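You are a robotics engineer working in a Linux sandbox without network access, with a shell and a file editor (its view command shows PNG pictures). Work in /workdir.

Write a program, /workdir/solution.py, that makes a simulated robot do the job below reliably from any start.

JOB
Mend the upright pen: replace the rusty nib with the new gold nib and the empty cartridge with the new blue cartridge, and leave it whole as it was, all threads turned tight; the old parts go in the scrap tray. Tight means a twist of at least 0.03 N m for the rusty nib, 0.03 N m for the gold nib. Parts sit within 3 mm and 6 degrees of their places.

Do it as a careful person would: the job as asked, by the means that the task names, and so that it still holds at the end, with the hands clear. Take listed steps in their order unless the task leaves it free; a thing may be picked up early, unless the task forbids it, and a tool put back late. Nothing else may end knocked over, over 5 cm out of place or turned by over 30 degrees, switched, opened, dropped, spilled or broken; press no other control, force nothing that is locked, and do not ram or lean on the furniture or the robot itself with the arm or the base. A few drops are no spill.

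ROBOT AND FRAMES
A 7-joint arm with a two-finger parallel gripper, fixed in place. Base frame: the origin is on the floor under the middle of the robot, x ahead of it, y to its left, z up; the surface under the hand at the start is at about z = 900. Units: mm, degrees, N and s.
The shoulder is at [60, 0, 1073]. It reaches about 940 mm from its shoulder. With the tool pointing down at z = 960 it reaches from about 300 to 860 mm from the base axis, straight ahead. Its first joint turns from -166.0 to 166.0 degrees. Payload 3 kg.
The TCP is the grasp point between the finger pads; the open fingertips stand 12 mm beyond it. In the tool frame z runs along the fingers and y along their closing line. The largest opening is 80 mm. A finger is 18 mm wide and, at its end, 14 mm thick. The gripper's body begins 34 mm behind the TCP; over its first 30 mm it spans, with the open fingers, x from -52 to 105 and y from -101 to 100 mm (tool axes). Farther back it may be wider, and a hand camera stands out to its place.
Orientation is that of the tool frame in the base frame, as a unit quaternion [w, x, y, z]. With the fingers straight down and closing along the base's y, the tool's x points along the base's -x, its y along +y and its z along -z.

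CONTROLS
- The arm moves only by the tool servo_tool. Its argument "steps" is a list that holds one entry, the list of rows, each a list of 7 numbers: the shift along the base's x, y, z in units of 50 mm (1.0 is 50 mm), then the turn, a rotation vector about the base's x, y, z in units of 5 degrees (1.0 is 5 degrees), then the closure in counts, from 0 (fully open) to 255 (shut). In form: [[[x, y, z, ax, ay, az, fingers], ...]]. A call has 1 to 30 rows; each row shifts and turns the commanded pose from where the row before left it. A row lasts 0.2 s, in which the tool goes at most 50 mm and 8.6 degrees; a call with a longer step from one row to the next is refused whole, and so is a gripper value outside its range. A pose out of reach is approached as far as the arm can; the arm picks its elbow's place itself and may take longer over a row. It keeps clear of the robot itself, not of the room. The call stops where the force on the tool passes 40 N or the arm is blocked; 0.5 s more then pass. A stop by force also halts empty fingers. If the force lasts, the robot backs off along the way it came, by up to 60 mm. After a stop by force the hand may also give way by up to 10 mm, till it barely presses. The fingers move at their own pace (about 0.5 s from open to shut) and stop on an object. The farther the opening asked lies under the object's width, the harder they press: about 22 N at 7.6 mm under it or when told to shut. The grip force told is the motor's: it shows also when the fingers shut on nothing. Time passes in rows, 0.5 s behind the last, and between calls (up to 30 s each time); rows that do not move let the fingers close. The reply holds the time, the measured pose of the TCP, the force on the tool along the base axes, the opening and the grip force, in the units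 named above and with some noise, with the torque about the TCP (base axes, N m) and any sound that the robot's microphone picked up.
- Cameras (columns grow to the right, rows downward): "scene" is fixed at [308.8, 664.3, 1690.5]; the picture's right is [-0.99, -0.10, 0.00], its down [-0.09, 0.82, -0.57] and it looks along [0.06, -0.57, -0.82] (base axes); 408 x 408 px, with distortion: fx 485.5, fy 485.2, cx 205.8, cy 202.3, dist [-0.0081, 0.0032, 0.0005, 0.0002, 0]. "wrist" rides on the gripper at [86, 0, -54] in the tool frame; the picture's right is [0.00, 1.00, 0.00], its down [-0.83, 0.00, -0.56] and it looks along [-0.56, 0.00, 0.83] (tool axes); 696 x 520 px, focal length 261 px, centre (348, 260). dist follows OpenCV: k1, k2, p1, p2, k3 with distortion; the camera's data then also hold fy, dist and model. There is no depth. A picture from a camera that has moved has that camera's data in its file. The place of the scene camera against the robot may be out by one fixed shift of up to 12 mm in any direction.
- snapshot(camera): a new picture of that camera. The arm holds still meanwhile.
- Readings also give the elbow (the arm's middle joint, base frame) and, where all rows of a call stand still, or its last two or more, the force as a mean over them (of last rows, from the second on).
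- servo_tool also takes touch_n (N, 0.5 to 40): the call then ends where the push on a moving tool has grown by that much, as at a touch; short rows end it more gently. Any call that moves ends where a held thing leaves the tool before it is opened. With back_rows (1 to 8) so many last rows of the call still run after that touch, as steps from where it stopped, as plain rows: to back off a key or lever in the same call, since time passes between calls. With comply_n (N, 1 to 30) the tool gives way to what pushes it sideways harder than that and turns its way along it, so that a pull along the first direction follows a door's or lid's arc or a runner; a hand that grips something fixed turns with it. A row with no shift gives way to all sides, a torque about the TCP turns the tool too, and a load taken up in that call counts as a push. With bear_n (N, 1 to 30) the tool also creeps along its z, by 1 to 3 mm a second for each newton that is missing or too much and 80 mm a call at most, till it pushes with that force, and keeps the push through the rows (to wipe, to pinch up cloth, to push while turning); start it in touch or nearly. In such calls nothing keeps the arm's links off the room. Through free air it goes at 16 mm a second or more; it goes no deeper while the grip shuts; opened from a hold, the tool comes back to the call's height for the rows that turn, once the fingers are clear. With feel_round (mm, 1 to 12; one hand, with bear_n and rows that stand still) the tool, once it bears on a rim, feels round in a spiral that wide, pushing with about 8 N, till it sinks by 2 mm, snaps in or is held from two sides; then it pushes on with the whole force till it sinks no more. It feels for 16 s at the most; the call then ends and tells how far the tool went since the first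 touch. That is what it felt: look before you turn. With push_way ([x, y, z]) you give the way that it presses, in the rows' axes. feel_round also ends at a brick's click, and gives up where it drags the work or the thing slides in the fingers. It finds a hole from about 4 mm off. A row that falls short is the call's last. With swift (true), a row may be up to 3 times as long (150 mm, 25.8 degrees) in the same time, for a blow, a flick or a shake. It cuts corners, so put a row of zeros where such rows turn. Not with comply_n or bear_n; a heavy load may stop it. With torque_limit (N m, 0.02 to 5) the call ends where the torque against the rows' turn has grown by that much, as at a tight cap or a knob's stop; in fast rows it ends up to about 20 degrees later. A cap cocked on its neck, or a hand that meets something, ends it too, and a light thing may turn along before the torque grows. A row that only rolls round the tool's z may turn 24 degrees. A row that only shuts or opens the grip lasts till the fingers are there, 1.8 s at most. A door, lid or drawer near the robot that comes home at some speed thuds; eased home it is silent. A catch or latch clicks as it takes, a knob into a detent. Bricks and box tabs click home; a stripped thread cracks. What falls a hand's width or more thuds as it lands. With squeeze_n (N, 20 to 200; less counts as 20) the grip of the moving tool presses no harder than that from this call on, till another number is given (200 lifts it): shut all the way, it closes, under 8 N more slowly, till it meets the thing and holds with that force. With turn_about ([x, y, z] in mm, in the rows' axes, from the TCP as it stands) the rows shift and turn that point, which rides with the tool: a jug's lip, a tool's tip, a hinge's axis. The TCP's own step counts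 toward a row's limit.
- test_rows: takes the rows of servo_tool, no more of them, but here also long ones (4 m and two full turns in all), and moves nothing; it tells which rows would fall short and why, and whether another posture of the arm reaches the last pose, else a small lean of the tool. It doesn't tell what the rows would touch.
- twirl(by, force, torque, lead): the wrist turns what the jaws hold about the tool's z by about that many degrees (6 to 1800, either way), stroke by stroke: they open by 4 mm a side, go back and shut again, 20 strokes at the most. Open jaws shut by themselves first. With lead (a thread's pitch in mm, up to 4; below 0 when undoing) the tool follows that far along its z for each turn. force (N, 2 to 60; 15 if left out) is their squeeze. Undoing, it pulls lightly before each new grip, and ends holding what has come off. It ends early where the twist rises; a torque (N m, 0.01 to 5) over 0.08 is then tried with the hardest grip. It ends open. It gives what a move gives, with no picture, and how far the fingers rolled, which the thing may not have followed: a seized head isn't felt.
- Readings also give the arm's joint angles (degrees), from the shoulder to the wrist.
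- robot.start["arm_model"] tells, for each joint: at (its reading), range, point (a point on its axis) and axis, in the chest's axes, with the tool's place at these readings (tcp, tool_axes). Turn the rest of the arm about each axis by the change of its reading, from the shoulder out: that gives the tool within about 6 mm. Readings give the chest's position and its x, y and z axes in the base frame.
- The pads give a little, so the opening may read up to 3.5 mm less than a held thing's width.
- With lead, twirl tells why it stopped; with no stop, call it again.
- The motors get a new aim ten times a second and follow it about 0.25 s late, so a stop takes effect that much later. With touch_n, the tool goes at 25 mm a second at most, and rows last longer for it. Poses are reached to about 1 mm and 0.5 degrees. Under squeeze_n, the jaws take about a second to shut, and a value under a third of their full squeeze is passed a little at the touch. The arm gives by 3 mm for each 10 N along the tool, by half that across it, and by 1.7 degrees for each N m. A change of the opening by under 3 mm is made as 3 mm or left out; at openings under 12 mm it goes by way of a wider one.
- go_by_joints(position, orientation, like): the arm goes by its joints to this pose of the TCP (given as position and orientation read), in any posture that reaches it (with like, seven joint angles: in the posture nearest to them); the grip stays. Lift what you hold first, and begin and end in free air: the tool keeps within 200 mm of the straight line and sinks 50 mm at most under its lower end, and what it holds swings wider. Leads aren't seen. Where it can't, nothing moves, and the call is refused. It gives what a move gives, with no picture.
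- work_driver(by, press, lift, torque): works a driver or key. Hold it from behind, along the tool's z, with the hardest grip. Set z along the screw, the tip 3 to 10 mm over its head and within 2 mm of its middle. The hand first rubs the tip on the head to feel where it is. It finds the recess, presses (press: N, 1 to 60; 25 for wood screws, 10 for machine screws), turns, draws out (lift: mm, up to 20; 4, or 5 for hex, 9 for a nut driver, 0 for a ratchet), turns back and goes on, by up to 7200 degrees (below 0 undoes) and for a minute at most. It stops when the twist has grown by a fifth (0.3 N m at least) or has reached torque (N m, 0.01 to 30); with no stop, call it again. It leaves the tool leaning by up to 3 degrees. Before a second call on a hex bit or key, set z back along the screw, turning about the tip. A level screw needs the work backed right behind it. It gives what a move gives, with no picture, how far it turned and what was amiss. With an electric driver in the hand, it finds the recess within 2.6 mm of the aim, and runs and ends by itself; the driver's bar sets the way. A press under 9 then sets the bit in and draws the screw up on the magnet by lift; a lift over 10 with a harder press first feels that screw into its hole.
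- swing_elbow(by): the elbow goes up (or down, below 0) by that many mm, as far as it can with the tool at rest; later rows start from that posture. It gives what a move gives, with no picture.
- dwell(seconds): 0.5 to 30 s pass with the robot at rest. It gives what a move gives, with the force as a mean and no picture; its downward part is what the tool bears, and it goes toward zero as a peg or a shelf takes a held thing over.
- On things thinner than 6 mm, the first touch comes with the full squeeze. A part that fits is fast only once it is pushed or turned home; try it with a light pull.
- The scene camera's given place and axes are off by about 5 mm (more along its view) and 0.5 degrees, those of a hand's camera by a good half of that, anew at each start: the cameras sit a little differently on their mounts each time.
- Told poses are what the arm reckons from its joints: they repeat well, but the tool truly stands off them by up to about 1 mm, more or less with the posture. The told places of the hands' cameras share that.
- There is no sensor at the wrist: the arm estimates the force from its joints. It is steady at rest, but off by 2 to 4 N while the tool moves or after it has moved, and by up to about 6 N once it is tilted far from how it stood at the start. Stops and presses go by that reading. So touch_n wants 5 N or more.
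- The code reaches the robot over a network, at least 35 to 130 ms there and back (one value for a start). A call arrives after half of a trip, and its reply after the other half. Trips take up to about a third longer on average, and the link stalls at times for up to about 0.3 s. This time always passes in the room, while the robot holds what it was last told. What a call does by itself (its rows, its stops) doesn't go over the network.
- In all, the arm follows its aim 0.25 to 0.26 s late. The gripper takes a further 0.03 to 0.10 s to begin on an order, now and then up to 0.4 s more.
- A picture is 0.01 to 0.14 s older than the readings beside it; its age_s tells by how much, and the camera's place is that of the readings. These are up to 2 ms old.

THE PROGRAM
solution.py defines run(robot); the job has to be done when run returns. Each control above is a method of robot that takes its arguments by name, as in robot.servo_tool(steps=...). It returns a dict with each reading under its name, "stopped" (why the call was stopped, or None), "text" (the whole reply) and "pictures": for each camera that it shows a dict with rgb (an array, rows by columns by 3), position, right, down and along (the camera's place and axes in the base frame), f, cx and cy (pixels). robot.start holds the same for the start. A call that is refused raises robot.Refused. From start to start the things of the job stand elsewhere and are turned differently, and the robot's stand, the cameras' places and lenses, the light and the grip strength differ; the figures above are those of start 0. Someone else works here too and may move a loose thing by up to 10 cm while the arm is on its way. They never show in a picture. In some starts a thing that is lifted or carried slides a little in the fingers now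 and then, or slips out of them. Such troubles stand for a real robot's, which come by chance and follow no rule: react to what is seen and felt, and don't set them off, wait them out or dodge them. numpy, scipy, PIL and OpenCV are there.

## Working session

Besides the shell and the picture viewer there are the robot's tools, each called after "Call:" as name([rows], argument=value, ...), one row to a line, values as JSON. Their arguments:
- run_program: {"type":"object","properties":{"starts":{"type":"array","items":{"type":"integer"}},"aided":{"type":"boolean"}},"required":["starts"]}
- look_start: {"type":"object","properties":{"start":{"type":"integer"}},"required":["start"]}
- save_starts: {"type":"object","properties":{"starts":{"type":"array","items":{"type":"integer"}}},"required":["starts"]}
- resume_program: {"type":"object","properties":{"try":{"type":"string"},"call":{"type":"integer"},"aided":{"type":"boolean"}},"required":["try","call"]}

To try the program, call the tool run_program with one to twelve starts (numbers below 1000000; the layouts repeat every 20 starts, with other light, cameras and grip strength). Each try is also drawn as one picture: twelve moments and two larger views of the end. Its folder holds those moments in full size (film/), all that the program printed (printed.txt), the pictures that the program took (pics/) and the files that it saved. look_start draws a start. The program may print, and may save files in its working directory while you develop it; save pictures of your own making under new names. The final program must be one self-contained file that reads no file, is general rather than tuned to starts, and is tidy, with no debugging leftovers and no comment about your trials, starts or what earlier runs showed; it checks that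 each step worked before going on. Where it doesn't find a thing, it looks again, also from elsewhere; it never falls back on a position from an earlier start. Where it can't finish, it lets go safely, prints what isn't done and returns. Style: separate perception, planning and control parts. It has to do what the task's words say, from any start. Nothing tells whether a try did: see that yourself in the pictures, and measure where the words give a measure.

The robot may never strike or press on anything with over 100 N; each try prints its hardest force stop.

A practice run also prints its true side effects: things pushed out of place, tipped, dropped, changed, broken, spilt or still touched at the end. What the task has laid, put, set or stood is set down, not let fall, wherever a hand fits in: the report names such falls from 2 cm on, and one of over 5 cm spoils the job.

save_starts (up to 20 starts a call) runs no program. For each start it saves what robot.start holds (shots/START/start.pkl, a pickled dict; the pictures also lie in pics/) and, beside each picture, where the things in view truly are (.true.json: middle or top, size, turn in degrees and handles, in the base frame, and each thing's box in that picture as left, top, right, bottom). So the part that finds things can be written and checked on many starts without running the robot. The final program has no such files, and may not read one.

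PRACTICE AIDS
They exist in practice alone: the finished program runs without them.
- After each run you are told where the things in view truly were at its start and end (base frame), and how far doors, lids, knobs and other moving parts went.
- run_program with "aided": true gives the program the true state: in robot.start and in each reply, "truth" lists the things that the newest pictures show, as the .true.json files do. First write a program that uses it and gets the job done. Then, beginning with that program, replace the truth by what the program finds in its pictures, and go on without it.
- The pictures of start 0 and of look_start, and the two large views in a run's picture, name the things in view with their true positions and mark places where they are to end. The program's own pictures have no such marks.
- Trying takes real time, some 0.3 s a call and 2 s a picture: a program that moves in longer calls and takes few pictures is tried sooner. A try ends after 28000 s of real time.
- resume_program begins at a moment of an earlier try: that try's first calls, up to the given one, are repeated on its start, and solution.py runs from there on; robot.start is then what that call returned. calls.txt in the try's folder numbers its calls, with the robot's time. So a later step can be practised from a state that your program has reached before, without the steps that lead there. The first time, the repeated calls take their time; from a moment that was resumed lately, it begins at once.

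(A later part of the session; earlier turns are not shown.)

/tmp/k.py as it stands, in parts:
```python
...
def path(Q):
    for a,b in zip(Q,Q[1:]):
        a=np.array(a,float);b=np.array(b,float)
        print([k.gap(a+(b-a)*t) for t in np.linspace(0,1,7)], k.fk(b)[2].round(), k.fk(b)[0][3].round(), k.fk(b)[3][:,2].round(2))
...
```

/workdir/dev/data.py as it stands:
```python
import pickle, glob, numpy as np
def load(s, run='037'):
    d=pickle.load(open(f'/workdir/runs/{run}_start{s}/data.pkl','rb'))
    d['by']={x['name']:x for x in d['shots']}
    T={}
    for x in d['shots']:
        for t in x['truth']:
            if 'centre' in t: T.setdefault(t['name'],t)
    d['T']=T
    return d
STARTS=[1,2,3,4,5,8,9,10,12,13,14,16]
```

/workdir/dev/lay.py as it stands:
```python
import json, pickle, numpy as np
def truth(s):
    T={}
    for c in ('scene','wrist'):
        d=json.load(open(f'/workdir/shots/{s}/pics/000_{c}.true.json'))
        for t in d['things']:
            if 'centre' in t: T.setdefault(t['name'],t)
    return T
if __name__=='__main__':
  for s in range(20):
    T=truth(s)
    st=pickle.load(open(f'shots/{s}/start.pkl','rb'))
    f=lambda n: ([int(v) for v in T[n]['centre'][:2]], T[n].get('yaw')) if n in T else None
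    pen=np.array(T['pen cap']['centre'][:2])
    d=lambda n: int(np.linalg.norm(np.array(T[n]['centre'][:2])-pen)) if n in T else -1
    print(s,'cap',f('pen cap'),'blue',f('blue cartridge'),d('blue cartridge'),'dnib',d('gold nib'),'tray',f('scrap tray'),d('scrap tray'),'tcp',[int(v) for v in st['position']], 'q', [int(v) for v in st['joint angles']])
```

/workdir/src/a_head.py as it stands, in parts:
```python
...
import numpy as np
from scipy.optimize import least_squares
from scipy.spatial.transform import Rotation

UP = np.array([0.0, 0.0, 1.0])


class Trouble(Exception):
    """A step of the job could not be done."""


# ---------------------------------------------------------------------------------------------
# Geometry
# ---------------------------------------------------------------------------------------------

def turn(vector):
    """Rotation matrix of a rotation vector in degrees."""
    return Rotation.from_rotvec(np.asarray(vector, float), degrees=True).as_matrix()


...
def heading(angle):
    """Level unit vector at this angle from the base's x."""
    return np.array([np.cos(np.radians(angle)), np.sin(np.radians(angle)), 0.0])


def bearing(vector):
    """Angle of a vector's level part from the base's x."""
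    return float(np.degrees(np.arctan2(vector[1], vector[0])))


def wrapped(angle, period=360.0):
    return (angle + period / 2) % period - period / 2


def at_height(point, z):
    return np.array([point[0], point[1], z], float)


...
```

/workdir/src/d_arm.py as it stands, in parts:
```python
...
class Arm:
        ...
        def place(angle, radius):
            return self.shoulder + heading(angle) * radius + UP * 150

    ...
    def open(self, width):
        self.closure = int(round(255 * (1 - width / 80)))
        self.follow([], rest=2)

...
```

```bash
cd /workdir && cat > src/b_see.py <<'E'


# ---------------------------------------------------------------------------------------------
# Perception
# ---------------------------------------------------------------------------------------------

def ramp(value, low, high):
    return np.clip((value - low) / (high - low), 0, 1)


def grid(centre, reach, step):
    """Places on the floor plane in a square round a point."""
    x, y = np.meshgrid(*[np.arange(-reach, reach + 1e-6, step)] * 2)
    return np.column_stack([x.ravel() + centre[0], y.ravel() + centre[1], np.zeros(x.size)])


def ring(radius, z, count=12):
    return np.array([heading(angle) * radius + UP * z for angle in np.arange(count) * 360 / count])


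class View:
    """One picture and its camera. mount is the camera's shift and turn off its told place."""

    def __init__(self, picture, mount=None):
        self.mount = np.zeros(6) if mount is None else mount
        self.origin = np.array(picture["position"], float)
        self.axes = np.column_stack([picture["right"], picture["down"], picture["along"]])
        self.focal, self.centre = picture["f"], np.array([picture["cx"], picture["cy"]])
        rgb = cv2.GaussianBlur(picture["rgb"].astype(np.float32), (0, 0), 0.7)
        red, green, blue = np.log(rgb + 6).transpose(2, 0, 1)
        self.maps = {
            "green": rgb[..., 1].copy(),
            "light": green,
            "warm": red - blue,
            "red": ramp(red - green, 0.55, 0.8) * ramp(blue - green, -0.8, -0.5),
            "blue": ramp(blue - np.maximum(red, green), 0.2, 0.55),
            "gold": ramp(green - blue, 0.65, 0.95),
            "tint": np.hypot(red - green, blue - green),
        }

    def project(self, points, mount=None):
        """Pixels of points; NaN for points behind the camera."""
        mount = self.mount if mount is None else mount
        local = ((points - self.origin) @ self.axes - mount[:3]) @ turn(mount[3:])
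        depth = np.where(local[..., 2:] > 10, local[..., 2:], np.nan)
        return self.centre + self.focal * local[..., :2] / depth

    def at(self, name, pixels):
        """A map's values at pixels; NaN outside the picture."""
        flat = np.nan_to_num(pixels.reshape(-1, 2), nan=-9.0) - 0.5
        values = map_coordinates(self.maps[name], flat.T[::-1], order=1, cval=np.nan)
        return values.reshape(pixels.shape[:-1])

    def sample(self, name, points):
        return self.at(name, self.project(points))

    def across(self, points):
        """Level directions square to the lines of sight."""
        way = np.cross(UP, points - self.origin)
        return way / (np.linalg.norm(way, axis=-1, keepdims=True) + 1e-9)


def mean_seen(values, least=0.5):
    """Mean over the first axis of what is in the picture; NaN where too little is."""
    values = np.asarray(values)
    seen = np.isfinite(values)
    mean = np.nansum(values, axis=0) / np.maximum(seen.sum(axis=0), 1)
    return np.where(seen.mean(axis=0) >= least, mean, np.nan)


def bar_score(view, colour, places, radius, low, high):
    """How far a thin upright bar of this colour stands out from what is beside it, at each place."""
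    aside = view.across(places) * (1.6 * radius + 3)
    return mean_seen([view.sample(colour, places + UP * z)
                      - np.maximum(view.sample(colour, places + UP * z + aside),
                                   view.sample(colour, places + UP * z - aside))
                      for z in np.linspace(low, high, 10)], 0.9)


def darker(view, places, inner, outer):
    """By how much the inner pattern of points is darker than the outer one, at each place."""
    return (mean_seen(view.sample("light", places + outer[:, None]))
            - mean_seen(view.sample("light", places + inner[:, None])))


def best(places, scores, least):
    scores = np.nan_to_num(scores, nan=-1)
    return places[scores.argmax()] if scores.max() >= least else None


def spot_pen(view, near, reach):
    """The capped pen: a red bar that rises from a dark stand."""
    places = grid(near, reach, 4)
    scores = bar_score(view, "red", places, 8, STAND_TOP + 4, CAP.high - 2)
    likely = np.nan_to_num(scores) > 0.3
    places, scores = places[likely], scores[likely]
    if not len(places):
        return None
    scores = scores * ramp(darker(view, places, ring(24, STAND_TOP), ring(75, BENCH)), 0.1, 0.5)
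    return best(places, scores, 0.3)
E
cat >> src/a_head.py <<'E'
E
python3 - <<'E'
s=open('/workdir/src/a_head.py').read()
s=s.replace("from scipy.optimize import least_squares","from scipy.ndimage import map_coordinates\nfrom scipy.optimize import least_squares")
s=s.replace('''UP = np.array([0.0, 0.0, 1.0])
''','''UP = np.array([0.0, 0.0, 1.0])


@dataclass(frozen=True)
class Rod:
    """A stretch of an upright round part."""
    radius: float
    low: float
    high: float


BENCH = 900.0
STAND_TOP = BLOCK_TOP = BENCH + 30
CAP = Rod(8.5, BENCH + 80, BENCH + 154)
''')
open('/workdir/src/a_head.py','w').write(s)
E
cat > dev/src.py <<'E'
import sys,os,pickle,time; sys.path.insert(0,'/workdir/dev')
from data import *
from lay import truth
for f in ('a_head','b_see'): exec(compile(open(f'/workdir/src/{f}.py').read(),f,'exec'))
ALL=sorted(map(int,os.listdir('/workdir/shots')))
E
cat > /tmp/t.py <<'E'
exec(open('/workdir/dev/src.py').read())
for s in ALL:
    st=pickle.load(open(f'shots/{s}/start.pkl','rb')); pen=np.array(truth(s)['pen cap']['centre']); out=[]
    t=time.time()
    for c in ('scene','wrist'):
        p=spot_pen(View(st['pictures'][c]),(250,0),800); out.append(None if p is None else int(np.linalg.norm((p-pen)[:2])))
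    print(s,out,'%.1f'%(time.time()-t),end=' | ')
E
python3 /tmp/t.py
```

```text
0 [5, 649] 1.2 | 1 [17, 60] 1.2 | 2 [18, 7] 1.2 | 3 [4, 8] 1.1 | 4 [3, 3] 1.1 | 5 [9, 9] 1.1 | 6 [10, 7] 1.1 | 7 [6, 21] 1.2 | 8 [15, None] 1.1 | 9 [6, 5] 1.2 | 10 [3, 9] 1.1 | 11 [9, 42] 1.2 | 12 [2, None] 1.3 | 13 [20, 749] 1.2 | 14 [8, 4] 1.3 | 15 [3, 9] 1.2 | 16 [6, 6] 1.2 | 17 [3, 10] 1.2 | 18 [6, 3] 1.1 | 19 [7, 5] 1.2 | 27 [10, 4] 1.2 | 28 [5, 1] 1.1 | 29 [16, 9] 1.1 | 32 [10, 10] 1.2 | 34 [15, None] 1.2 | 35 [7, 1] 1.0 | 36 [14, 760] 1.0 | 38 [3, 2] 1.0 | 47 [16, 9] 0.9 | 48 [3, 3] 0.9 | 49 [16, 9] 1.0 | 52 [3, 7] 1.1 | 54 [12, None] 1.1 | 55 [9, 5] 1.1 | 56 [9, 6] 0.9 | 67 [8, 5] 1.0 | 69 [15, 4] 0.9 | 74 [8, 13] 0.9 | 87 [11, 6] 0.9 | 89 [3, 9] 0.9 | 
```

```bash
cd /workdir && cat >> src/b_see.py <<'E'


def spot_bar(views, colour, rod, near, reach, avoid=None):
    """An upright part that these views agree on."""
    places = grid(near, reach, max(1.0, min(2.5, reach / 20)))
    if avoid is not None:
        places = places[np.linalg.norm((places - avoid)[:, :2], axis=1) > 40]
    return best(places, mean_seen([bar_score(view, colour, places, rod.radius, rod.low, rod.high)
                                   for view in views]), 0.4)


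def spot_row(views, cartridge):
    """Direction along the spares block from the blue cartridge to the empty hole."""
    ways = np.array([heading(angle) for angle in range(0, 360, 2)])
    scores = [darker(view, cartridge + ways * SEAT_GAP, ring(5, BLOCK_TOP), ring(15, BLOCK_TOP))
              + bar_score(view, "gold", cartridge - ways * SEAT_GAP, 6, *NIB_GOLD) for view in views]
    return best(ways, mean_seen(scores), 0.5)


def outline(rod, place, radius, view):
    """Points on a rod's two sides, or on its rim if it has no length, with their outward and along directions."""
    if rod.low == rod.high:
        out = ring(1, 0, 32)
        return at_height(place, rod.low) + out * radius, out, np.cross(UP, out)
    toward = at_height(view.origin - place, 0)
    angle = np.degrees(np.arccos(min(1, radius / np.linalg.norm(toward))))
    out = np.repeat([heading(bearing(toward) + angle), heading(bearing(toward) - angle)], 14, axis=0)
    heights = np.tile(np.linspace(rod.low, rod.high, 14), 2)
    return at_height(place, 0) + out * radius + UP * heights[:, None], out, np.tile(UP, (28, 1))


def find_edges(view, points, out, along, window, mount):
    """Near each point of a dark thing's outline, the pixel where the picture brightens outward."""
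    pixels = view.project(points, mount)
    tangent = view.project(points + along, mount) - pixels
    tangent /= np.linalg.norm(tangent, axis=1, keepdims=True)
    normal = tangent[:, ::-1] * [1, -1]
    normal *= np.sign(np.sum(normal * (view.project(points + out, mount) - pixels), axis=1))[:, None]
    steps = np.arange(-window - 1, window + 1.01, 0.125)
    profile = np.mean([view.at("green", (pixels + tangent * k)[:, None] + normal[:, None] * steps[:, None])
                       for k in (-1, 0, 1)], axis=0)
    rise = np.nan_to_num(profile[:, 16:] - profile[:, :-16])
    contrast = rise / np.nan_to_num(profile[:, :-16] + 15, nan=1)
    steps = steps[8:-8]
    near_peak = np.abs(steps - steps[contrast.argmax(axis=1)][:, None]) < 1.5
    offset = steps[np.where(near_peak, rise, 0).argmax(axis=1)]
    found = (contrast.max(axis=1) > 0.15) & (np.abs(offset) < window)
    return pixels + normal * offset[:, None], normal, found


def fit_rods(views, rods, places, calibrate=False):
    """Fit upright dark rods to the edges in views from several sides.

    Returns their places and, for each, the share of its outline that was seen where the fit puts it.
    With calibrate, the camera's mount, which the views share, is corrected too.
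    """
    mount = views[0].mount
    start = np.concatenate([[*place[:2], rod.radius] for rod, place in zip(rods, places)] + [mount])
    leeway = np.array([20, 20, 0.3] * len(rods) + ([3] * 3 + [0.3] * 3 if calibrate else [1e-3] * 6))
    pairs = [(k, view) for k in range(len(rods)) for view in views]

    def model(values, k, view):
        return outline(rods[k], values[3 * k:3 * k + 2], values[3 * k + 2], view)

    def misses(values):
        return [np.where(found, np.sum(normal * (edge - view.project(model(values, k, view)[0], values[-6:])), axis=1),
                         np.nan) for (k, view), (edge, normal, found) in zip(pairs, edges)]

    values = start
    for window in (10, 6, 3, 2) if calibrate else (5, 3, 2):
        edges = [find_edges(view, *model(values, k, view), window, values[-6:]) for k, view in pairs]
        values = start + leeway * least_squares(
            lambda x: np.concatenate([np.nan_to_num(np.concatenate(misses(start + leeway * x))), x]),
            (values - start) / leeway, loss="soft_l1", f_scale=window / 6).x
    if calibrate:
        mount[:] = values[-6:]
    hits = np.array([np.mean(np.abs(miss) < 1) for miss in misses(values)]).reshape(len(rods), -1)
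    return [at_height(values[3 * k:3 * k + 2], 0) for k in range(len(rods))], hits.mean(axis=1), values
E
python3 - <<'E'
s=open('/workdir/src/a_head.py').read()
s=s.replace('''CAP = Rod(8.5, BENCH + 80, BENCH + 154)
''','''CAP = Rod(8.5, BENCH + 80, BENCH + 154)
SEAT_GAP = 45.0
NIB_GOLD = (BENCH + 56, BENCH + 80)
''')
open('/workdir/src/a_head.py','w').write(s)
E
cat > /tmp/t.py <<'E'
exec(open('/workdir/dev/src.py').read())
np.set_printoptions(precision=2,suppress=True,linewidth=200)
CAPS=Rod(8.5,988,1042); BAR=Rod(7.5,936,968); CART=Rod(3.5,936,968); NIB=Rod(6,935,950); HOLE=Rod(9.5,930,930)
for s in STARTS:
    d=load(s); T=d['T']; t0=time.time(); m=np.zeros(6)
    pen=np.array(T['pen barrel']['centre']); b=np.array(T['blue cartridge']['centre']); n=np.array(T['gold nib']['centre'])
    V=[View(d['by']['pen%d'%k]['pic'],m) for k in range(4)]
    p=spot_bar(V,'red',Rod(8,934,1050),pen+[6,-5,0],20)
    P,h,v=fit_rods(V,[CAPS,BAR],[p,p],True)
    print(s,'pen',(p-pen)[:2],(P[0]-pen)[:2],(P[1]-pen)[:2],h,v[[2,5]],m)
    c=[spot_bar([x],'blue',Rod(3.5,934,974),pen,300) for x in V]
    print('    coarse',[None if x is None else int(np.linalg.norm((x-b)[:2])) for x in c],end=' ')
    V=[View(d['by']['blk%d'%k]['pic'],m) for k in range(4)]
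    c=spot_bar(V,'blue',Rod(3.5,934,974),b+[5,5,0],20); w=spot_row(V,c)
    P,h,v=fit_rods(V,[CART,NIB,HOLE],[c,c-45*w,c+45*w],True)
    print('blk',(P[0]-b)[:2],(P[1]-n)[:2],((P[1]+P[2])/2-P[0])[:2],'%.2f'%np.linalg.norm(P[1]-P[2]),h,v[[2,5,8]],m,'%.1f'%(time.time()-t0))
E
python3 /tmp/t.py
```

```text
Traceback (most recent call last):
  File "/tmp/t.py", line 9, in <module>
    P,h,v=fit_rods(V,[CAPS,BAR],[p,p],True)
          ~~~~~~~~^^^^^^^^^^^^^^^^^^^^^^^^^
  File "b_see", line 171, in fit_rods
  File "b_see", line 163, in model
  File "b_see", line 125, in outline
ValueError: operands could not be broadcast together with shapes (3,) (2,) 
```

```bash
cd /workdir && sed -i 's/toward = at_height(view.origin - place, 0)/toward = view.origin[:2] - place[:2]/' src/b_see.py && python3 /tmp/t.py
```

```text
1 pen [3. 1.] [-0.39 -0.27] [-0.35 -0.22] [0.71 0.7 ] [8.63 7.01] [-1.13  0.49 -0.03  0.05  0.13  0.09]
    coarse [5, 2, 3, None] blk [-0.41 -0.36] [-0.58  1.5 ] [ 0.07 -0.03] 94.35 [1.   0.96 1.  ] [3.37 6.2  9.64] [-0.81  0.62  0.73 -0.04  0.07  0.04] 1.3
2 pen [0. 0.] [-0.41  0.69] [-0.33  0.71] [0.84 0.64] [8.47 6.89] [ 3.65 -1.22 -0.64  0.06  0.22  0.05]
    coarse [6, 2, 2, None] blk [-0.06  0.68] [0.62 0.68] [ 0.12 -0.12] 90.32 [1.   0.93 1.  ] [3.3  5.95 9.3 ] [ 3.7   0.45 -1.3   0.03  0.2   0.02] 1.6
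3 pen [0. 4.] [-0.6   0.04] [-0.38  0.11] [0.82 0.71] [8.58 7.05] [-0.56 -0.72 -0.45  0.09  0.34  0.11]
    coarse [4, 0, 2, 4] blk [ 0.1 -0.1] [-1.12  0.4 ] [-0.04  0.03] 90.84 [1.   0.96 1.  ] [3.33 6.05 9.44] [-0.53  1.71 -0.69 -0.08  0.35  0.12] 1.5
4 pen [3. 2.] [-0.71  0.26] [-0.59  0.18] [0.88 0.78] [8.48 7.2 ] [-1.59 -1.34 -0.68  0.07  0.33  0.15]
    coarse [5, 6, 7, None] blk [-1.53 -0.18] [-2.13 -0.36] [ 0.05 -0.09] 90.75 [1.   0.98 1.  ] [3.29 6.06 9.38] [-1.44  0.29 -0.86 -0.08  0.29  0.12] 1.4
5 pen [4. 3.] [1.09 1.29] [0.9  1.16] [0.88 0.72] [8.47 7.15] [-2.18 -2.12 -0.82  0.09  0.22  0.12]
    coarse [1, 2, 4, None] blk [0.86 1.  ] [0.05 1.83] [ 0.11 -0.03] 91.73 [1.   0.95 1.  ] [3.3  6.01 9.38] [-2.18 -1.01 -1.26 -0.05  0.22  0.13] 1.6
8 pen [ 1. -1.] [-0.31 -0.57] [-0.4  -0.56] [0.86 0.75] [8.46 7.07] [ 2.2  -1.66 -0.75  0.06 -0.07 -0.06]
    coarse [2, 3, 2, None] blk [-0.24 -0.24] [-0.13  0.56] [-0.01  0.02] 90.09 [1.   0.98 1.  ] [3.29 5.99 9.38] [ 2.32 -0.01 -1.27 -0.06 -0.13 -0.09] 1.4
9 pen [2. 3.] [ 0.94 -0.38] [ 1.02 -0.2 ] [0.86 0.77] [8.57 7.2 ] [-1.32 -0.07 -0.03  0.05  0.01  0.02]
    coarse [4, 3, 1, None] blk [ 1.59 -0.48] [0.55 0.04] [0.14 0.01] 91.83 [1.   0.96 1.  ] [3.36 6.07 9.57] [-1.02  0.48  0.44  0.07 -0.12 -0.04] 1.5
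10 pen [-2. -3.] [-1.26  0.09] [-1.35  0.12] [0.94 0.68] [8.72 7.11] [ 0.49 -0.29 -0.24  0.03  0.39  0.07]
    coarse [3, 8, 7, None] blk [-1.05 -0.03] [-1.38  0.19] [0.03 0.06] 91.25 [1.   0.88 0.98] [3.35 6.01 9.48] [ 0.76  1.52 -0.43 -0.36  0.28  0.  ] 1.6
12 pen [2. 2.] [1.17 0.45] [1.2  0.54] [0.87 0.78] [8.42 7.07] [-3.21 -0.95 -1.47  0.06  0.2   0.12]
    coarse [None, 1, 1, 6] blk [0.34 0.37] [0.42 0.99] [0.09 0.04] 91.36 [1. 1. 1.] [3.31 6.12 9.5 ] [-3.28 -1.59 -1.46  0.06  0.18  0.11] 1.5
13 pen [ 1. -1.] [ 0.41 -0.57] [ 0.41 -0.57] [0.84 0.66] [8.63 7.15] [-0.56 -0.22 -0.1   0.04 -0.01 -0.  ]
    coarse [4, 9, 3, 1] blk [-0.04 -0.08] [ 0.72 -0.58] [ 0.05 -0.18] 89.49 [0.99 0.97 1.  ] [3.33 5.98 9.4 ] [-0.52  4.74 -0.94  0.06 -0.    0.01] 1.7
14 pen [0. 0.] [ 0.83 -0.29] [ 0.68 -0.38] [0.9  0.76] [8.46 7.07] [-0.71 -3.75 -0.79  0.07 -0.12 -0.05]
    coarse [4, 3, 5, 2] blk [ 0.05 -0.35] [ 0.83 -0.59] [0.05 0.09] 89.97 [1.   0.86 1.  ] [3.26 5.9  9.29] [-0.5  -0.98 -1.97 -0.04 -0.19 -0.1 ] 1.4
16 pen [3. 1.] [0.85 0.33] [0.29 0.49] [0.84 0.76] [8.46 7.04] [-1.89 -1.12 -0.83  0.1   0.04  0.03]
    coarse [3, 2, 4, 3] blk [-0.15  0.83] [0.1 1.4] [ 0.15 -0.16] 92.08 [1. 1. 1.] [3.44 6.18 9.67] [-1.95  2.65 -0.    0.54  0.05  0.05] 1.4
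```

```bash
cd /workdir && python3 - <<'E'
s=open('/workdir/src/b_see.py').read()
a=s.index("def fit_rods")
s=s[:a]+'''def fit_rods(views, rods, places, calibrate=False):
    """Fit a rigid group of dark upright rods, first guessed at places, to the edges in several views.

    Returns their places and the least share of a rod's outline that was seen where the fit puts it.
    With calibrate, the camera's mount, which the views share, is corrected too.
    """
    mount = views[0].mount
    start = np.concatenate([mount, places[0][:2], [0], [rod.radius for rod in rods]])
    leeway = np.array(([3] * 3 + [0.3] * 3 if calibrate else [1e-3] * 6) + [20, 20, 10] + [0.3] * len(rods))
    pairs = [(k, view) for k in range(len(rods)) for view in views]

    def place(values, k):
        return at_height(values[6:8], 0) + turn(UP * values[8]) @ (places[k] - places[0])

    def model(values, k, view):
        return outline(rods[k], place(values, k), values[9 + k], view)

    def misses(values):
        return [np.where(found, np.sum(normal * (edge - view.project(model(values, k, view)[0], values[:6])), axis=1),
                         np.nan) for (k, view), (edge, normal, found) in zip(pairs, edges)]

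    values = start
    for window in (10, 6, 3, 2) if calibrate else (6, 3, 2):
        edges = [find_edges(view, *model(values, k, view), window, values[:6]) for k, view in pairs]
        values = start + leeway * least_squares(
            lambda x: np.concatenate([np.nan_to_num(np.concatenate(misses(start + leeway * x))), x]),
            (values - start) / leeway, loss="soft_l1", f_scale=window / 6).x
    share = np.array([np.mean(np.abs(miss) < 1) for miss in misses(values)]).reshape(len(rods), -1).mean(axis=1).min()
    if calibrate and share > 0.5:
        mount[:] = values[:6]
    return [place(values, k) for k in range(len(rods))], share


def spot_tray(views, near, reach):
    """Middle and long direction of the grey tray on the wooden bench."""
    step = 3.0
    places = grid(near, reach, step)
    greys = []
    for view in views:
        pixels = view.project(places + UP * (TRAY_FLOOR + 4))
        pixels[pixels[:, 1] > FINGERTIP_ROW] = np.nan
        warm, light, tint = (view.at(name, pixels) for name in ("warm", "light", "tint"))
        greys.append(ramp(np.nanmedian(warm) - warm, 0.15, 0.3) * (1 - ramp(tint, 0.25, 0.35))
                     * ramp(light - np.nanmedian(light), -1.3, -0.9))
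    grey = np.nan_to_num(mean_seen(greys, 0.01)).reshape(int(np.sqrt(len(places))), -1)
    cells = grid((0, 0), 105, step)
    angles, scores = range(0, 180, 3), []
    for angle in angles:
        beyond = (np.abs(cells @ turn(UP * angle))[:, :2] - TRAY_HALF).max(axis=1)
        inside, round_it = beyond < 4, (beyond > 7) & (beyond < 22)
        kernel = (inside / inside.sum() - round_it / round_it.sum()).reshape(int(np.sqrt(len(cells))), -1)
        scores.append(cv2.filter2D(grey, -1, kernel, borderType=cv2.BORDER_CONSTANT).ravel())
    k, cell = np.unravel_index(np.argmax(scores), np.shape(scores))
    return (places[cell], angles[k], scores[k][cell]) if scores[k][cell] > 0.2 else None


def spot_clip(views, cap, low):
    """Direction in which the gold clip stands out from an upright cap whose foot is at the height low."""
    angles, scores = np.arange(0, 360, 5), []
    ways = np.array([heading(angle) for angle in angles])
    for view in views:
        gold = mean_seen([view.sample("gold", cap + ways * 11 + UP * (low + z)) for z in range(36, 62, 3)])
        facing = ways @ heading(bearing(view.origin - cap)) > -0.2
        scores.append(np.where(facing, gold, np.nan))
    return angles, mean_seen(scores, 0.01)
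'''
open('/workdir/src/b_see.py','w').write(s)
s=open('/workdir/src/a_head.py').read()
s=s.replace('''SEAT_GAP = 45.0
''','''SEAT_GAP = 45.0
TRAY_FLOOR = BENCH + 4
TRAY_HALF = np.array([61.0, 46.0])
FINGERTIP_ROW = 315
''')
open('/workdir/src/a_head.py','w').write(s)
E
cat > /tmp/t.py <<'E'
exec(open('/workdir/dev/src.py').read())
np.set_printoptions(precision=2,suppress=True,linewidth=200)
CAPS=Rod(8.5,988,1042); BAR=Rod(7.1,936,962); CART=Rod(3.3,936,968); NIB=Rod(6,935,950); HOLE=Rod(9.4,930,930)
for s in STARTS:
    d=load(s); T=d['T']; t0=time.time(); m=np.zeros(6)
    pen=np.array(T['pen barrel']['centre']); b=np.array(T['blue cartridge']['centre']); n=np.array(T['gold nib']['centre']); tr=T['scrap tray']
    V=[View(d['by']['pen%d'%k]['pic'],m) for k in range(4)]
    p=spot_bar(V,'red',Rod(8,934,1050),pen+[6,-5,0],20)
    P,h=fit_rods(V,[CAPS,BAR],[p,p],True); p=P[0]
    a,g=spot_clip(V,p,980); o=np.argsort(-g)
    print(s,'pen',(P[0]-pen)[:2],'%.2f'%h,'clip',[int(wrapped(x-T['pen cap']['yaw']+90)) for x in a[o[:5]]],g[o[[0,4,12]]],end=' ')
    for VV in (V,[View(d['by']['tray']['pic'],m)],[View(d['by']['high%d'%k]['pic'],m) for k in range(2)]):
        t=spot_tray(VV,pen,280); print('tray',t and ((t[0]-tr['centre'])[:2],wrapped(t[1]-tr['yaw'],180),round(float(t[2]),2)),end=' ')
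    V2=[View(d['by']['blk%d'%k]['pic'],m) for k in range(4)]
    c=spot_bar(V2,'blue',Rod(3.5,934,974),b+[5,5,0],20); w=spot_row(V2,c)
    P,h=fit_rods(V2,[CART,NIB,HOLE],[c,c-45*w,c+45*w],True)
    print('\n    blk',(P[0]-b)[:2],(P[1]-n)[:2],'%.2f'%h,m,'2view',*[(fit_rods(V2[k:k+2],[r],[P[i]+[2,-2,0]])[0][0]-P[i])[:2] for i,r,k in ((0,CART,0),(0,CART,2),(2,HOLE,0),(2,HOLE,2))],'pen',*[(fit_rods(V[k:k+2],[BAR],[p+[2,-2,0]])[0][0]-p)[:2] for k in (0,2)],'%.1f'%(time.time()-t0))
E
python3 /tmp/t.py
```

```text
1 pen [-0.4 -0.3] 0.70 clip [0, -5, 5, -10, 10] [0.89 0.5  0.  ] tray (array([ -1., -10.]), 3.0, 0.81) tray (array([-1.,  2.]), -3.0, 0.86) tray (array([-1., -7.]), -3.0, 0.88) 
    blk [-0.37 -0.38] [-0.35 -0.65] 0.94 [-0.85 -0.31  9.22 -0.01  0.09  0.05] 2view [ 0.06 -0.01] [-0.14  0.04] [ 0.12 -0.03] [-0.09  0.02] pen [-0.06 -0.03] [-0.07  0.14] 2.2
2 pen [-0.39  0.67] 0.81 clip [0, 5, -5, 10, -10] [0.86 0.5  0.  ] tray (array([-1., -4.]), -3.0, 0.92) tray (array([-1.,  2.]), 0.0, 1.0) tray (array([-1., -1.]), 0.0, 0.96) 
    blk [-0.   0.6] [0.53 0.57] 0.90 [ 3.66  0.35 -0.61  0.03  0.22  0.02] 2view [-0.19  0.03] [0.1  0.14] [-0.03  0.03] [ 0.13 -0.12] pen [-0.32 -0.04] [0.31 0.01] 1.9
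3 pen [-0.57  0.04] 0.80 clip [-5, 0, -10, 5, -15] [0.82 0.5  0.  ] tray (array([ 1., -3.]), 1.0, 0.92) tray (array([1., 0.]), 1.0, 0.98) tray (array([ 1., -3.]), 1.0, 0.99) 
    blk [ 0.06 -0.08] [-1.   -0.02] 0.94 [-0.5   1.49  1.02 -0.08  0.34  0.11] 2view [-0.05 -0.  ] [ 0.09 -0.02] [-0.07  0.03] [ 0.02 -0.01] pen [-0.17 -0.11] [0.2  0.11] 1.9
4 pen [-0.71  0.21] 0.87 clip [-5, 0, -10, 5, -15] [0.8 0.5 0. ] tray (array([-1., -7.]), 3.0, 0.88) tray (array([-1.,  2.]), 0.0, 0.97) tray (array([-1., -4.]), 3.0, 0.92) 
    blk [-1.49 -0.24] [-1.96 -0.67] 0.98 [-1.29  0.19  0.66 -0.05  0.25  0.13] 2view [-0.07  0.04] [0.01 0.05] [ 0.05 -0.05] [-0.01 -0.01] pen [-0.22 -0.21] [ 0.05 -0.04] 1.7
5 pen [1.03 1.23] 0.84 clip [-5, 0, -10, 5, 10] [0.87 0.5  0.  ] tray (array([ 2., -7.]), 3.0, 0.85) tray (array([2., 2.]), 3.0, 0.93) tray (array([ 2., -4.]), 3.0, 0.9) 
    blk [0.91 0.98] [-0.01  0.98] 0.94 [-2.18 -1.33  2.21 -0.03  0.24  0.15] 2view [-0.07 -0.03] [-0.05  0.04] [ 0.02 -0.07] [0.02 0.02] pen [ 0.   -0.08] [-0.25 -0.03] 1.7
8 pen [-0.36 -0.62] 0.85 clip [-5, -10, 0, 5, -15] [0.86 0.5  0.  ] tray (array([ 1., -2.]), 0.0, 0.94) tray (array([-2.,  1.]), 0.0, 1.0) tray (array([ 1., -2.]), 0.0, 0.98) 
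    blk [-0.25 -0.23] [-0.1   0.53] 0.98 [ 2.39 -0.01 -1.09 -0.06 -0.15 -0.1 ] 2view [0.1  0.08] [-0.13 -0.09] [-0.05  0.1 ] [ 0.02 -0.11] pen [-0.16 -0.42] [-0.16 -0.01] 2.0
9 pen [ 0.97 -0.32] 0.82 clip [-5, 0, -10, 5, 10] [0.87 0.51 0.01] tray (array([ 7., -6.]), 0.0, 0.89) tray (array([-2.,  0.]), 0.0, 0.96) tray (array([ 4., -6.]), 0.0, 0.95) 
    blk [ 1.65 -0.48] [ 1.35 -0.22] 0.96 [-1.06  0.02  4.13  0.08 -0.1  -0.04] 2view [-0.14 -0.06] [-0.08  0.03] [-0.02 -0.04] [0.07 0.03] pen [-0.23  0.09] [ 0.14 -0.1 ] 1.9
10 pen [-1.31  0.1 ] 0.74 clip [0, 5, -5, 10, -10] [0.78 0.5  0.  ] tray (array([-1., -4.]), 0.0, 0.94) tray (array([-1., -1.]), 0.0, 0.98) tray (array([-1., -4.]), 3.0, 0.94) 
    blk [-1.04  0.01] [-1.7  -0.37] 0.89 [ 0.78  1.24  2.06 -0.35  0.27 -0.01] 2view [ 0.03 -0.03] [-0.07 -0.06] [0.04 0.02] [-0.06 -0.01] pen [-0.27  0.05] [-0.02 -0.29] 2.0
12 pen [1.18 0.43] 0.79 clip [-15, 5, 0, 10, -10] [0.5  0.49 0.  ] tray (array([ 6., -3.]), 0.0, 0.84) tray (array([-3.,  3.]), 0.0, 0.95) tray (array([ 3., -3.]), 0.0, 0.91) 
    blk [0.4  0.39] [0.87 0.49] 1.00 [-3.25 -1.83  1.3   0.08  0.19  0.11] 2view [-0.22 -0.2 ] [0.07 0.16] [-0.04  0.02] [0.08 0.01] pen [-0.23  0.12] [ 0.19 -0.08] 1.9
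13 pen [ 0.43 -0.58] 0.70 clip [-5, 0, -10, 5, -15] [0.88 0.49 0.  ] tray (array([ 2., -4.]), 0.0, 0.95) tray (array([-1., -1.]), 0.0, 1.0) tray (array([ 2., -1.]), 0.0, 0.94) 
    blk [-0.   -0.22] [ 0.68 -0.28] 0.97 [-0.5   4.82 -1.98  0.05 -0.01  0.  ] 2view [-0.07  0.14] [-0.01  0.12] [-0.   -0.07] [ 0.02 -0.  ] pen [ 0.04 -0.26] [-0.12  0.1 ] 2.2
14 pen [ 0.75 -0.35] 0.84 clip [-5, -10, 0, 5, 10] [0.71 0.5  0.  ] tray (array([ 4., -3.]), 0.0, 0.95) tray (array([1., 0.]), 0.0, 0.98) tray (array([ 1., -3.]), 0.0, 0.96) 
    blk [ 0.08 -0.29] [ 0.81 -0.61] 0.87 [-0.54 -0.93 -2.04 -0.03 -0.17 -0.09] 2view [-0.07 -0.1 ] [ 0.03 -0.01] [0.01 0.05] [0.01 0.02] pen [-0.19 -0.11] [-0.23 -0.13] 1.8
16 pen [0.59 0.41] 0.79 clip [0, 5, -5, 10, -10] [0.96 0.6  0.  ] tray (array([ 2., -7.]), 3.0, 0.9) tray (array([-1.,  2.]), 3.0, 0.94) tray (array([ 2., -4.]), 0.0, 0.94) 
    blk [-0.04  0.71] [0.28 0.42] 0.99 [-1.9   2.14  4.2   0.55  0.05  0.05] 2view [-0.17  0.1 ] [0.   0.13] [ 0.02 -0.05] [ 0.05 -0.03] pen [-0.33  0.14] [-0.22 -0.26] 1.9
```

```bash
cd /workdir && for r in 012 013 014 015; do echo "=== $r"; sed -n '/^def run/,$p' runs/${r}_start0/solution.py | cut -c1-220; done | head -150
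```

```text
=== 012
def run(robot):
    a = Arm(robot); a.grip = 150; step = stepper(a)
    a.move([420, 260, 1012], 0, hold=2)
    a.move(grip=255, hold=3)
    step([0, 0, 40], 'lift', n=8); show(a.snap('a0'))
    step([0, 0, 20], 'lift', n=2)
    # lay into the tray: lean about the closing line, camera side up
    R = Rot.from_euler('y', 30, degrees=True).as_matrix() @ down(0)
    a.move([440, 90, 1072], 0)
    a.move([440, 90, 960], R=R, step=20, hold=2); show(a.snap('a1'))
    for i in range(8):
        step([0, 0, -5], 'down', n=2); show(a.snap('a2%d' % i))
    a.move(grip=170, hold=3); show(a.snap('a3'))
    a.move(a.p + [0, 0, 150], 0, step=20); show(a.snap('a4'))
    a.move([420, 260, 1075], 0, hold=2)
    a.move([420, 260, 1020], 0, hold=2); show(a.snap('c0'))
    a.move([420, 260, 994], 0, hold=2, step=10); show(a.snap('c1'))
    a.move(grip=255, hold=3)
    step([0, 0, 8], 'lift', n=4); show(a.snap('c2'))
=== 013
def run(robot):
    a = Arm(robot); a.grip = 255; step = stepper(a)
    step([0, 0, 30], 'lift', n=8); show(a.snap('a0'))
    step([0, 0, 30], 'lift', n=2)
    a.move([440, 90, 1072], 85); a.move([440, 90, 1072], 0)
    R = Rot.from_euler('y', 45, degrees=True).as_matrix() @ down(0)
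    a.move([440, 85, 1000], R=R, step=20, hold=2)
    a.move([435, 85, 945], R=R, step=10, hold=2, touch_n=8); show(a.snap('a1'))
    for i in range(3):
        step([0, 0, -4], 'down', n=2, touch_n=8); show(a.snap('a2%d' % i))
    a.move(grip=170, hold=3); show(a.snap('a3'))
    a.move(a.p + [0, 0, 150], 0, step=20); show(a.snap('a4'))
    a.move([420, 260, 1075], 0, hold=2)
    a.move([420, 260, 1020], 0, hold=2); show(a.snap('c0'))
    a.move([420, 260, 994], 0, hold=2, step=10); show(a.snap('c1'))
    a.move(grip=255, hold=3)
    step([0, 0, 8], 'lift', n=4); show(a.snap('c2'))
=== 014
def run(robot):
    a = Arm(robot); a.grip = 255; step = stepper(a)
    for i in range(5):
        step([0, 0, 3], 'lift', n=2); show(a.snap('a%d' % i))
    a.last = robot.dwell(seconds=3); show(a.snap('a9'))
    step([0, 0, -15], 'down', n=6, touch_n=8); show(a.snap('b0'))
    L = 73.; lean = 5.5
    step([0, L * np.radians(lean), 0], 'lean', n=3, rot=(-lean, 0, 0)); show(a.snap('b1'))
    for i in range(6):
        step([0, 0.3, 4], 'pull', n=2); show(a.snap('c%d' % i))
=== 015
def run(robot):
    a = Arm(robot); a.grip = 255; step = stepper(a)
    for i in range(4):
        step([0, 0, 16], 'lift', n=4, hold=6); show(a.snap('a%d' % i))
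    p = a.p
    a.move([420 + 86, 260, 1060], 0); a.move([420 + 86, 260, 985], 0, hold=2); show(a.snap('in0'))
    a.move([420 + 76, 260, 985], 0, hold=2); show(a.snap('in1'))
    a.move([420 + 86, 260, 1060], 0); a.move([420.3, 260, 1055], 0, hold=2); show(a.snap('b0'))
    for i in range(16):
        step([0, 0, -4], 'down', n=2); show(a.snap('c%d' % i))
        if a.last['wrist_force'][2] > 20: break
```

```bash
cd /workdir && for r in 016 019 020 021; do echo "=== $r"; sed -n '/^def run/,$p' runs/${r}_start0/solution.py | cut -c1-200; done | head -110; echo; grep -v truth runs/004_start0/printed.txt | cut -c1-170 | head -24
```

```text
=== 016
def run(robot):
    a = Arm(robot); a.grip = 255; step = stepper(a)
    L = a.p[2] - 921
    for i in range(4):
        step([0, L*np.radians(2), 0], 'lean', n=2, rot=(-2,0,0)); show(a.snap('l%d' % i), ('barrel','empty'))
    ax = np.array([0, np.sin(np.radians(8)), np.cos(np.radians(8))])
    for i in range(8):
        step(ax*7, 'pull', n=3, hold=0); show(a.snap('a%d' % i), ('barrel','empty'))
=== 019
def run(robot):
    a = Arm(robot); a.grip = 255; step = stepper(a)
    N = ('barrel','gold')
    step([0,0,0], 'back', n=10, rot=(0,0,230)); show(a.snap('s0'), N)
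    for k in range(6):
        yaw = np.radians(a.yaw)
        u = np.array([-np.sin(yaw), np.cos(yaw), 0])      # closing line
        L = a.p[2] - 921; lean = 5.5
        rv = np.cross([0,0,1], u) * lean
        step(u * L*np.radians(lean), 'lean', n=3, rot=rv)
        ax = -a.R[:,2]
        y0 = a.yaw
        step(-ax*0.64, 'turn', n=15, rot=-ax*230, torque_limit=0.06); show(a.snap('s%d' % (k+1)), N)
        turned = (y0 - a.yaw) % 360
        step(-u * L*np.radians(lean), 'unlean', n=3, rot=-rv, hold=0)
        a.grip = 170; a.rows([[0]*6+[170]])
        step([0,0,0], 'ret', n=10, rot=(0,0,turned), hold=0)
        a.move([420,260,1011.5-0.6*k], 170, tag='centre')
        a.grip = 255; a.rows([[0]*6+[255]]); a.move([420,260,1011-0.6*k], 170, tag='press')
=== 020
def run(robot):
    a = Arm(robot); a.grip = 255; step = stepper(a)
    N = ('barrel','gold')
    for k, lean in enumerate((5.5, 5.5, 5.5, 5.5, 6.5, 7.5)):
        yaw = np.radians(a.yaw)
        u = np.array([-np.sin(yaw), np.cos(yaw), 0])      # closing line
        L = a.p[2] - 921
        rv = np.cross([0,0,1], u) * lean
        step(u * L*np.radians(lean), 'lean', n=3, rot=rv)
        ax = -a.R[:,2]
        for j in range(2):
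            step([0,0,0], 'turn', n=8, rot=-ax*115); show(a.snap('s%d_%d' % (k+1,j)), N)
        step(-u * L*np.radians(lean), 'unlean', n=3, rot=-rv, hold=0)
        a.grip = 170; a.rows([[0]*6+[170]])
        a.rows([[0,0,0,0,0,23/5,170]]*10)
        a.move([420,260,1008.5], 170, tag='centre')
        a.grip = 255; a.rows([[0]*6+[255]])
=== 021
def run(robot):
    a = Arm(robot); a.grip = 255; step = stepper(a)
    N = ('barrel','gold')
    for k, (lean, tq) in enumerate(((0, 0.04), (0, 0.04), (7.5, 0.04), (7.5, 0.06), (7.5, 0.08), (7.5, 0.15), (9, 0.15))):
        yaw = np.radians(a.yaw)
        u = np.array([-np.sin(yaw), np.cos(yaw), 0])      # closing line
        L = a.p[2] - 921
        rv = np.cross([0,0,1], u) * lean
        step(u * L*np.radians(lean), 'lean', n=3, rot=rv)
        a.last = robot.twirl(by=80, force=60, torque=tq, lead=1.0); a.log('twirl %s %s' % (lean, tq)); brief(a.last); show(a.snap('s%d' % k), N)
        a.grip = 170
        a.move([420,260,1008.5], 170, tag='centre')
        a.grip = 255; a.rows([[0]*6+[255]])

down t 25.5 p [420.4, 261.2, 1029.9] yaw 0.1 q [0.0, -0.001, 1.0, -0.001] F [0.7, -0.5, 4.6] T [-0.01, 0.0, 0.15] w 17.2 g 22.2 stop None
    | mean force: [0.65, -0.6, 4.57] / joints allow a turn about the tool's z of: [90.0, -250.0] {'mean force': [0.65, -0.6, 4.57]}
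down t 26.7 p [420.5, 261.3, 1029.9] yaw 0.1 q [0.0, -0.001, 1.0, -0.001] F [0.4, -0.8, 6.9] T [-0.02, 0.05, 0.15] w 17.2 g 22.2 stop None
    | mean force: [0.36, -0.78, 6.83] / joints allow a turn about the tool's z of: [90.0, -250.0] {'mean force': [0.36, -0.78, 6.83]}
down t 27.9 p [420.8, 261.4, 1029.9] yaw 0.1 q [0.0, -0.001, 1.0, -0.001] F [0.2, -0.8, 8.8] T [-0.04, 0.06, 0.15] w 17.2 g 22.3 stop None
    | mean force: [0.0, -1.02, 8.95] / joints allow a turn about the tool's z of: [90.0, -250.0] {'mean force': [0.0, -1.02, 8.95]}
down t 29.1 p [421.2, 261.3, 1030.1] yaw 0.1 q [0.0, -0.001, 1.0, -0.001] F [-0.1, -1.0, 9.6] T [-0.04, -0.07, 0.15] w 17.2 g 21.7 stop None
    | mean force: [-0.49, -1.21, 10.93] / joints allow a turn about the tool's z of: [90.0, -250.0] {'mean force': [-0.49, -1.21, 10.93]}
down t 30.3 p [421.0, 261.4, 1030.1] yaw 0.1 q [0.002, -0.001, 1.0, -0.001] F [-0.1, -1.0, 12.2] T [-0.08, -0.14, 0.0] w 17.2 g 21.7 stop None
    | mean force: [0.0, -1.2, 12.29] / joints allow a turn about the tool's z of: [90.0, -250.0] {'mean force': [0.0, -1.2, 12.29]}
down t 31.5 p [420.9, 261.4, 1030.1] yaw 0.1 q [0.002, -0.001, 1.0, -0.001] F [-0.1, -1.4, 14.1] T [-0.08, -0.12, 0.04] w 17.2 g 21.9 stop None
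    | mean force: [-0.05, -1.38, 14.26] / joints allow a turn about the tool's z of: [90.0, -250.0] {'mean force': [-0.05, -1.38, 14.26]}
down t 32.7 p [421.5, 261.6, 1030.1] yaw 0.1 q [0.001, -0.001, 1.0, -0.001] F [-1.6, -2.0, 16.5] T [-0.07, -0.01, 0.04] w 17.2 g 22.1 stop None
    | mean force: [-1.8, -2.1, 16.48] / joints allow a turn about the tool's z of: [90.0, -250.0] {'mean force': [-1.8, -2.1, 16.48]}
down t 33.9 p [421.5, 261.4, 1030.0] yaw 0.1 q [0.003, -0.001, 1.0, 0.0] F [-0.9, -1.7, 18.3] T [0.0, -0.06, 0.02] w 17.2 g 21.8 stop None
    | mean force: [-0.93, -1.37, 18.13] / joints allow a turn about the tool's z of: [90.0, -250.0] {'mean force': [-0.93, -1.37, 18.13]}
turn t 35.5 p [421.7, 261.5, 1030.1] yaw 9.9 q [0.002, -0.086, 0.996, -0.001] F [-0.3, -1.4, 16.3] T [-0.1, 0.01, 0.15] w 17.2 g 21.7 stop None
    | mean force: [-0.33, -1.15, 16.38] / joints allow a turn about the tool's z of: [100.0, -240.0] {'mean force': [-0.33, -1.15, 16.38]}
turn t 36.9 p [421.6, 261.8, 1030.1] yaw 20.0 q [0.004, -0.174, 0.985, 0.0] F [-0.3, -2.0, 16.9] T [-0.14, 0.05, 0.04] w 17.2 g 21.5 stop None
    | mean force: [-0.39, -2.1, 16.88] / joints allow a turn about the tool's z of: [110.0, -230.0] {'mean force': [-0.39, -2.1, 16.88]}
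turn t 38.3 p [421.4, 261.5, 1030.1] yaw 30.0 q [0.004, -0.259, 0.966, -0.001] F [0.5, -0.2, 17.2] T [-0.04, 0.13, 0.06] w 17.2 g 22.4 stop None
    | mean force: [0.37, -0.52, 17.28] / joints allow a turn about the tool's z of: [120.0, -220.0] {'mean force': [0.37, -0.52, 17.28]}
turn t 39.7 p [421.4, 261.3, 1030.0] yaw 40.1 q [0.004, -0.343, 0.939, 0.001] F [0.0, -1.4, 15.7] T [0.03, -0.06, 0.05] w 17.2 g 21.8 stop None
    | mean force: [-0.33, -1.34, 17.03] / joints allow a turn about the tool's z of: [130.0, -210.0] {'mean force': [-0.33, -1.34, 17.03]}
```

```bash
cd /workdir && echo "== 017"; sed -n '/^def run/,$p' runs/017_start0/solution.py | cut -c1-200 | head -24; for r in 006 007 008 009; do echo "== $r"; sed -n '/^def run/,$p' runs/${r}_start0/solution.py | cut -c1-160 | head -16; done; grep -v truth runs/008_start0/printed.txt | cut -c1-150 | head -12
```

```text
== 017
def run(robot):
    a = Arm(robot); a.grip = 255; step = stepper(a)
    N = ('barrel','empty','blue','gold')
    a.move([420, 270, 1080], 0, tag='up')
    a.move([440, 130, 1030], R=Ry(45) @ down(0), tag='tray')
    a.move([440, 130, 958], R=Ry(45) @ down(0), hold=2); show(a.snap('t0'), N)
    L = 68.
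    ang = np.radians(45)
    for a2 in (38, 31, 24, 18):
        a2 = np.radians(a2)
        step([L*(np.cos(a2)-np.cos(ang)), 0, L*(np.sin(a2)-np.sin(ang))], 'arc', n=2); ang = a2
        show(a.snap('t1'), ('empty','rusty'))
    a.grip = 190; step([0,0,0], 'open', hold=3); show(a.snap('t2'), ('empty','rusty'))
    a.move(a.p + [20, 0, 60], R=a.R); a.move([434, 300, 1080], 0); 
    a.move([434, 422, 1050], -14, grip=170, hold=2); show(a.snap('b0'), N)
    a.move([434.2, 422.2, 973], -14, hold=2); show(a.snap('b1'), N)
    a.grip = 255; step([0,0,0], 'close', hold=4); show(a.snap('b2'), N)
    step([0,0,10], 'lift', n=2); show(a.snap('b3'), N)
    step([0,0,90], 'lift', n=4); show(a.snap('b4'), N)
    a.move([420, 260, 1055], -14, hold=2); show(a.snap('b5'), N)
    a.move([420, 260, 1051], -14, hold=2); show(a.snap('b6'), N)
    for i in range(16):
        step([0, 0, -4], 'down', n=2); show(a.snap('c%d' % i), ('barrel', 'blue'))
        if a.last['wrist_force'][2] > 30: break
== 006
def run(robot):
    a = Arm(robot); a.grip = 255; step = stepper(a)
    for i in range(6):
        step([1, 0, 0], 'side')
    show(a.snap('d0'))
    for i in range(14):
        step([0, 0, 1], 'up')
    show(a.snap('d1'))
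== 007
def run(robot):
    a = Arm(robot); a.grip = 255; step = stepper(a)
    for i in range(12):
        step([0, 1, 0], 'side')
        if abs(a.last['wrist_force'][1]) > 7: break
    show(a.snap('d0'))
    for i in range(14):
        step([0, 0, 1], 'up')
    show(a.snap('d1'))
== 008
def run(robot):
    a = Arm(robot); a.grip = 255; step = stepper(a)
    L = 109.
    ang = 0
    for i in range(14):
        da = 0.5; ang += da
        step([0, L * np.radians(da), 0], 'side %.1f' % ang, rot=(-da, 0, 0))
        if abs(a.last['wrist_force'][1]) > 10: break
    show(a.snap('d0'))
    for i in range(14):
        step([0, 0.07, 1], 'up')
    show(a.snap('d1'))
== 009
def run(robot):
    a = Arm(robot); a.grip = 255; step = stepper(a)
    L = 109.
    step([0, L * np.radians(5.5), 0], 'lean', n=5, rot=(-5.5, 0, 0))
    step([0, 2.0, 12], 'pull', n=3)
    show(a.snap('d0'))
    a.move([420.3, 260.3, 1045], 0, step=3, hold=2); show(a.snap('d1'))
    a.move([420.3, 260.3, 1110], 0, step=6, hold=2); show(a.snap('d2'))
    d = np.array([np.cos(np.radians(-104)), np.sin(np.radians(-104))])
    h = np.array([434, 422]) + 45 * d
    a.move([h[0], h[1], 1110], 0, step=20, hold=2)
    a.move([h[0], h[1], 990], 0, step=20, hold=2); show(a.snap('d3'))
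    step([0, 0, -40], 'park', n=20, touch_n=6); show(a.snap('d4'))
    a.move(grip=150, hold=3); a.move(a.p + [0, 0, 120], step=20); show(a.snap('d5'))
    a.move([420, 260, 1075], 0, hold=2); show(a.snap('n0'))
    a.move([420, 260, 1015], 0, hold=2); show(a.snap('n1'))
side 0.5 t 25.5 p [420.3, 262.0, 1030.2] yaw 0.1 tilt -0.6 -0.0 F [0.89, -0.72, 1.57] T [-0.05, -0.01, 0.13] w 17.2 g 21.7 
side 1.0 t 26.7 p [420.3, 263.2, 1030.3] yaw 0.1 tilt -1.1 -0.1 F [0.42, -0.86, 1.14] T [0.0, -0.13, 0.06] w 17.2 g 22.4 
side 1.5 t 27.9 p [420.1, 264.2, 1030.2] yaw 0.1 tilt -1.7 -0.1 F [0.27, -0.94, 1.11] T [-0.01, -0.15, -0.01] w 17.2 g 22.2 
side 2.0 t 29.1 p [420.4, 264.9, 1030.2] yaw 0.1 tilt -2.2 -0.2 F [0.29, -0.88, 0.84] T [0.01, -0.02, 0.01] w 17.2 g 21.5 
side 2.5 t 30.3 p [420.0, 266.1, 1030.2] yaw 0.1 tilt -2.7 -0.2 F [-0.01, -1.68, 0.72] T [0.03, -0.07, -0.04] w 17.2 g 22.2 
side 3.0 t 31.5 p [420.2, 266.6, 1030.4] yaw 0.1 tilt -3.1 0.1 F [-0.64, -2.19, 0.88] T [-0.13, -0.02, 0.03] w 17.2 g 22.1 
side 3.5 t 32.7 p [420.4, 267.0, 1030.6] yaw 0.1 tilt -3.4 -0.0 F [-0.29, -3.79, 0.57] T [0.11, -0.04, 0.0] w 17.2 g 22.4 
side 4.0 t 33.9 p [420.4, 267.4, 1030.7] yaw 0.1 tilt -3.7 -0.0 F [-0.18, -6.51, 0.72] T [0.17, -0.03, 0.0] w 17.2 g 21.7 
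side 4.5 t 35.1 p [421.2, 267.3, 1030.6] yaw 0.0 tilt -4.1 0.2 F [-1.54, -8.17, 2.86] T [0.24, -0.04, -0.02] w 17.2 g 22.2 
side 5.0 t 36.3 p [421.4, 267.6, 1030.6] yaw -0.2 tilt -4.7 0.2 F [-0.71, -10.43, 3.06] T [0.33, -0.13, 0.0] w 17.2 g 21.8 
up t 37.7 p [421.5, 267.7, 1030.8] yaw -0.2 tilt -4.7 0.2 F [-0.45, -10.44, 1.33] T [0.3, -0.15, -0.01] w 17.2 g 22.2 
up t 38.9 p [421.2, 268.0, 1031.2] yaw -0.2 tilt -4.8 0.1 F [0.15, -9.28, -1.0] T [0.23, -0.21, 0.0] w 17.2 g 22.2 
```

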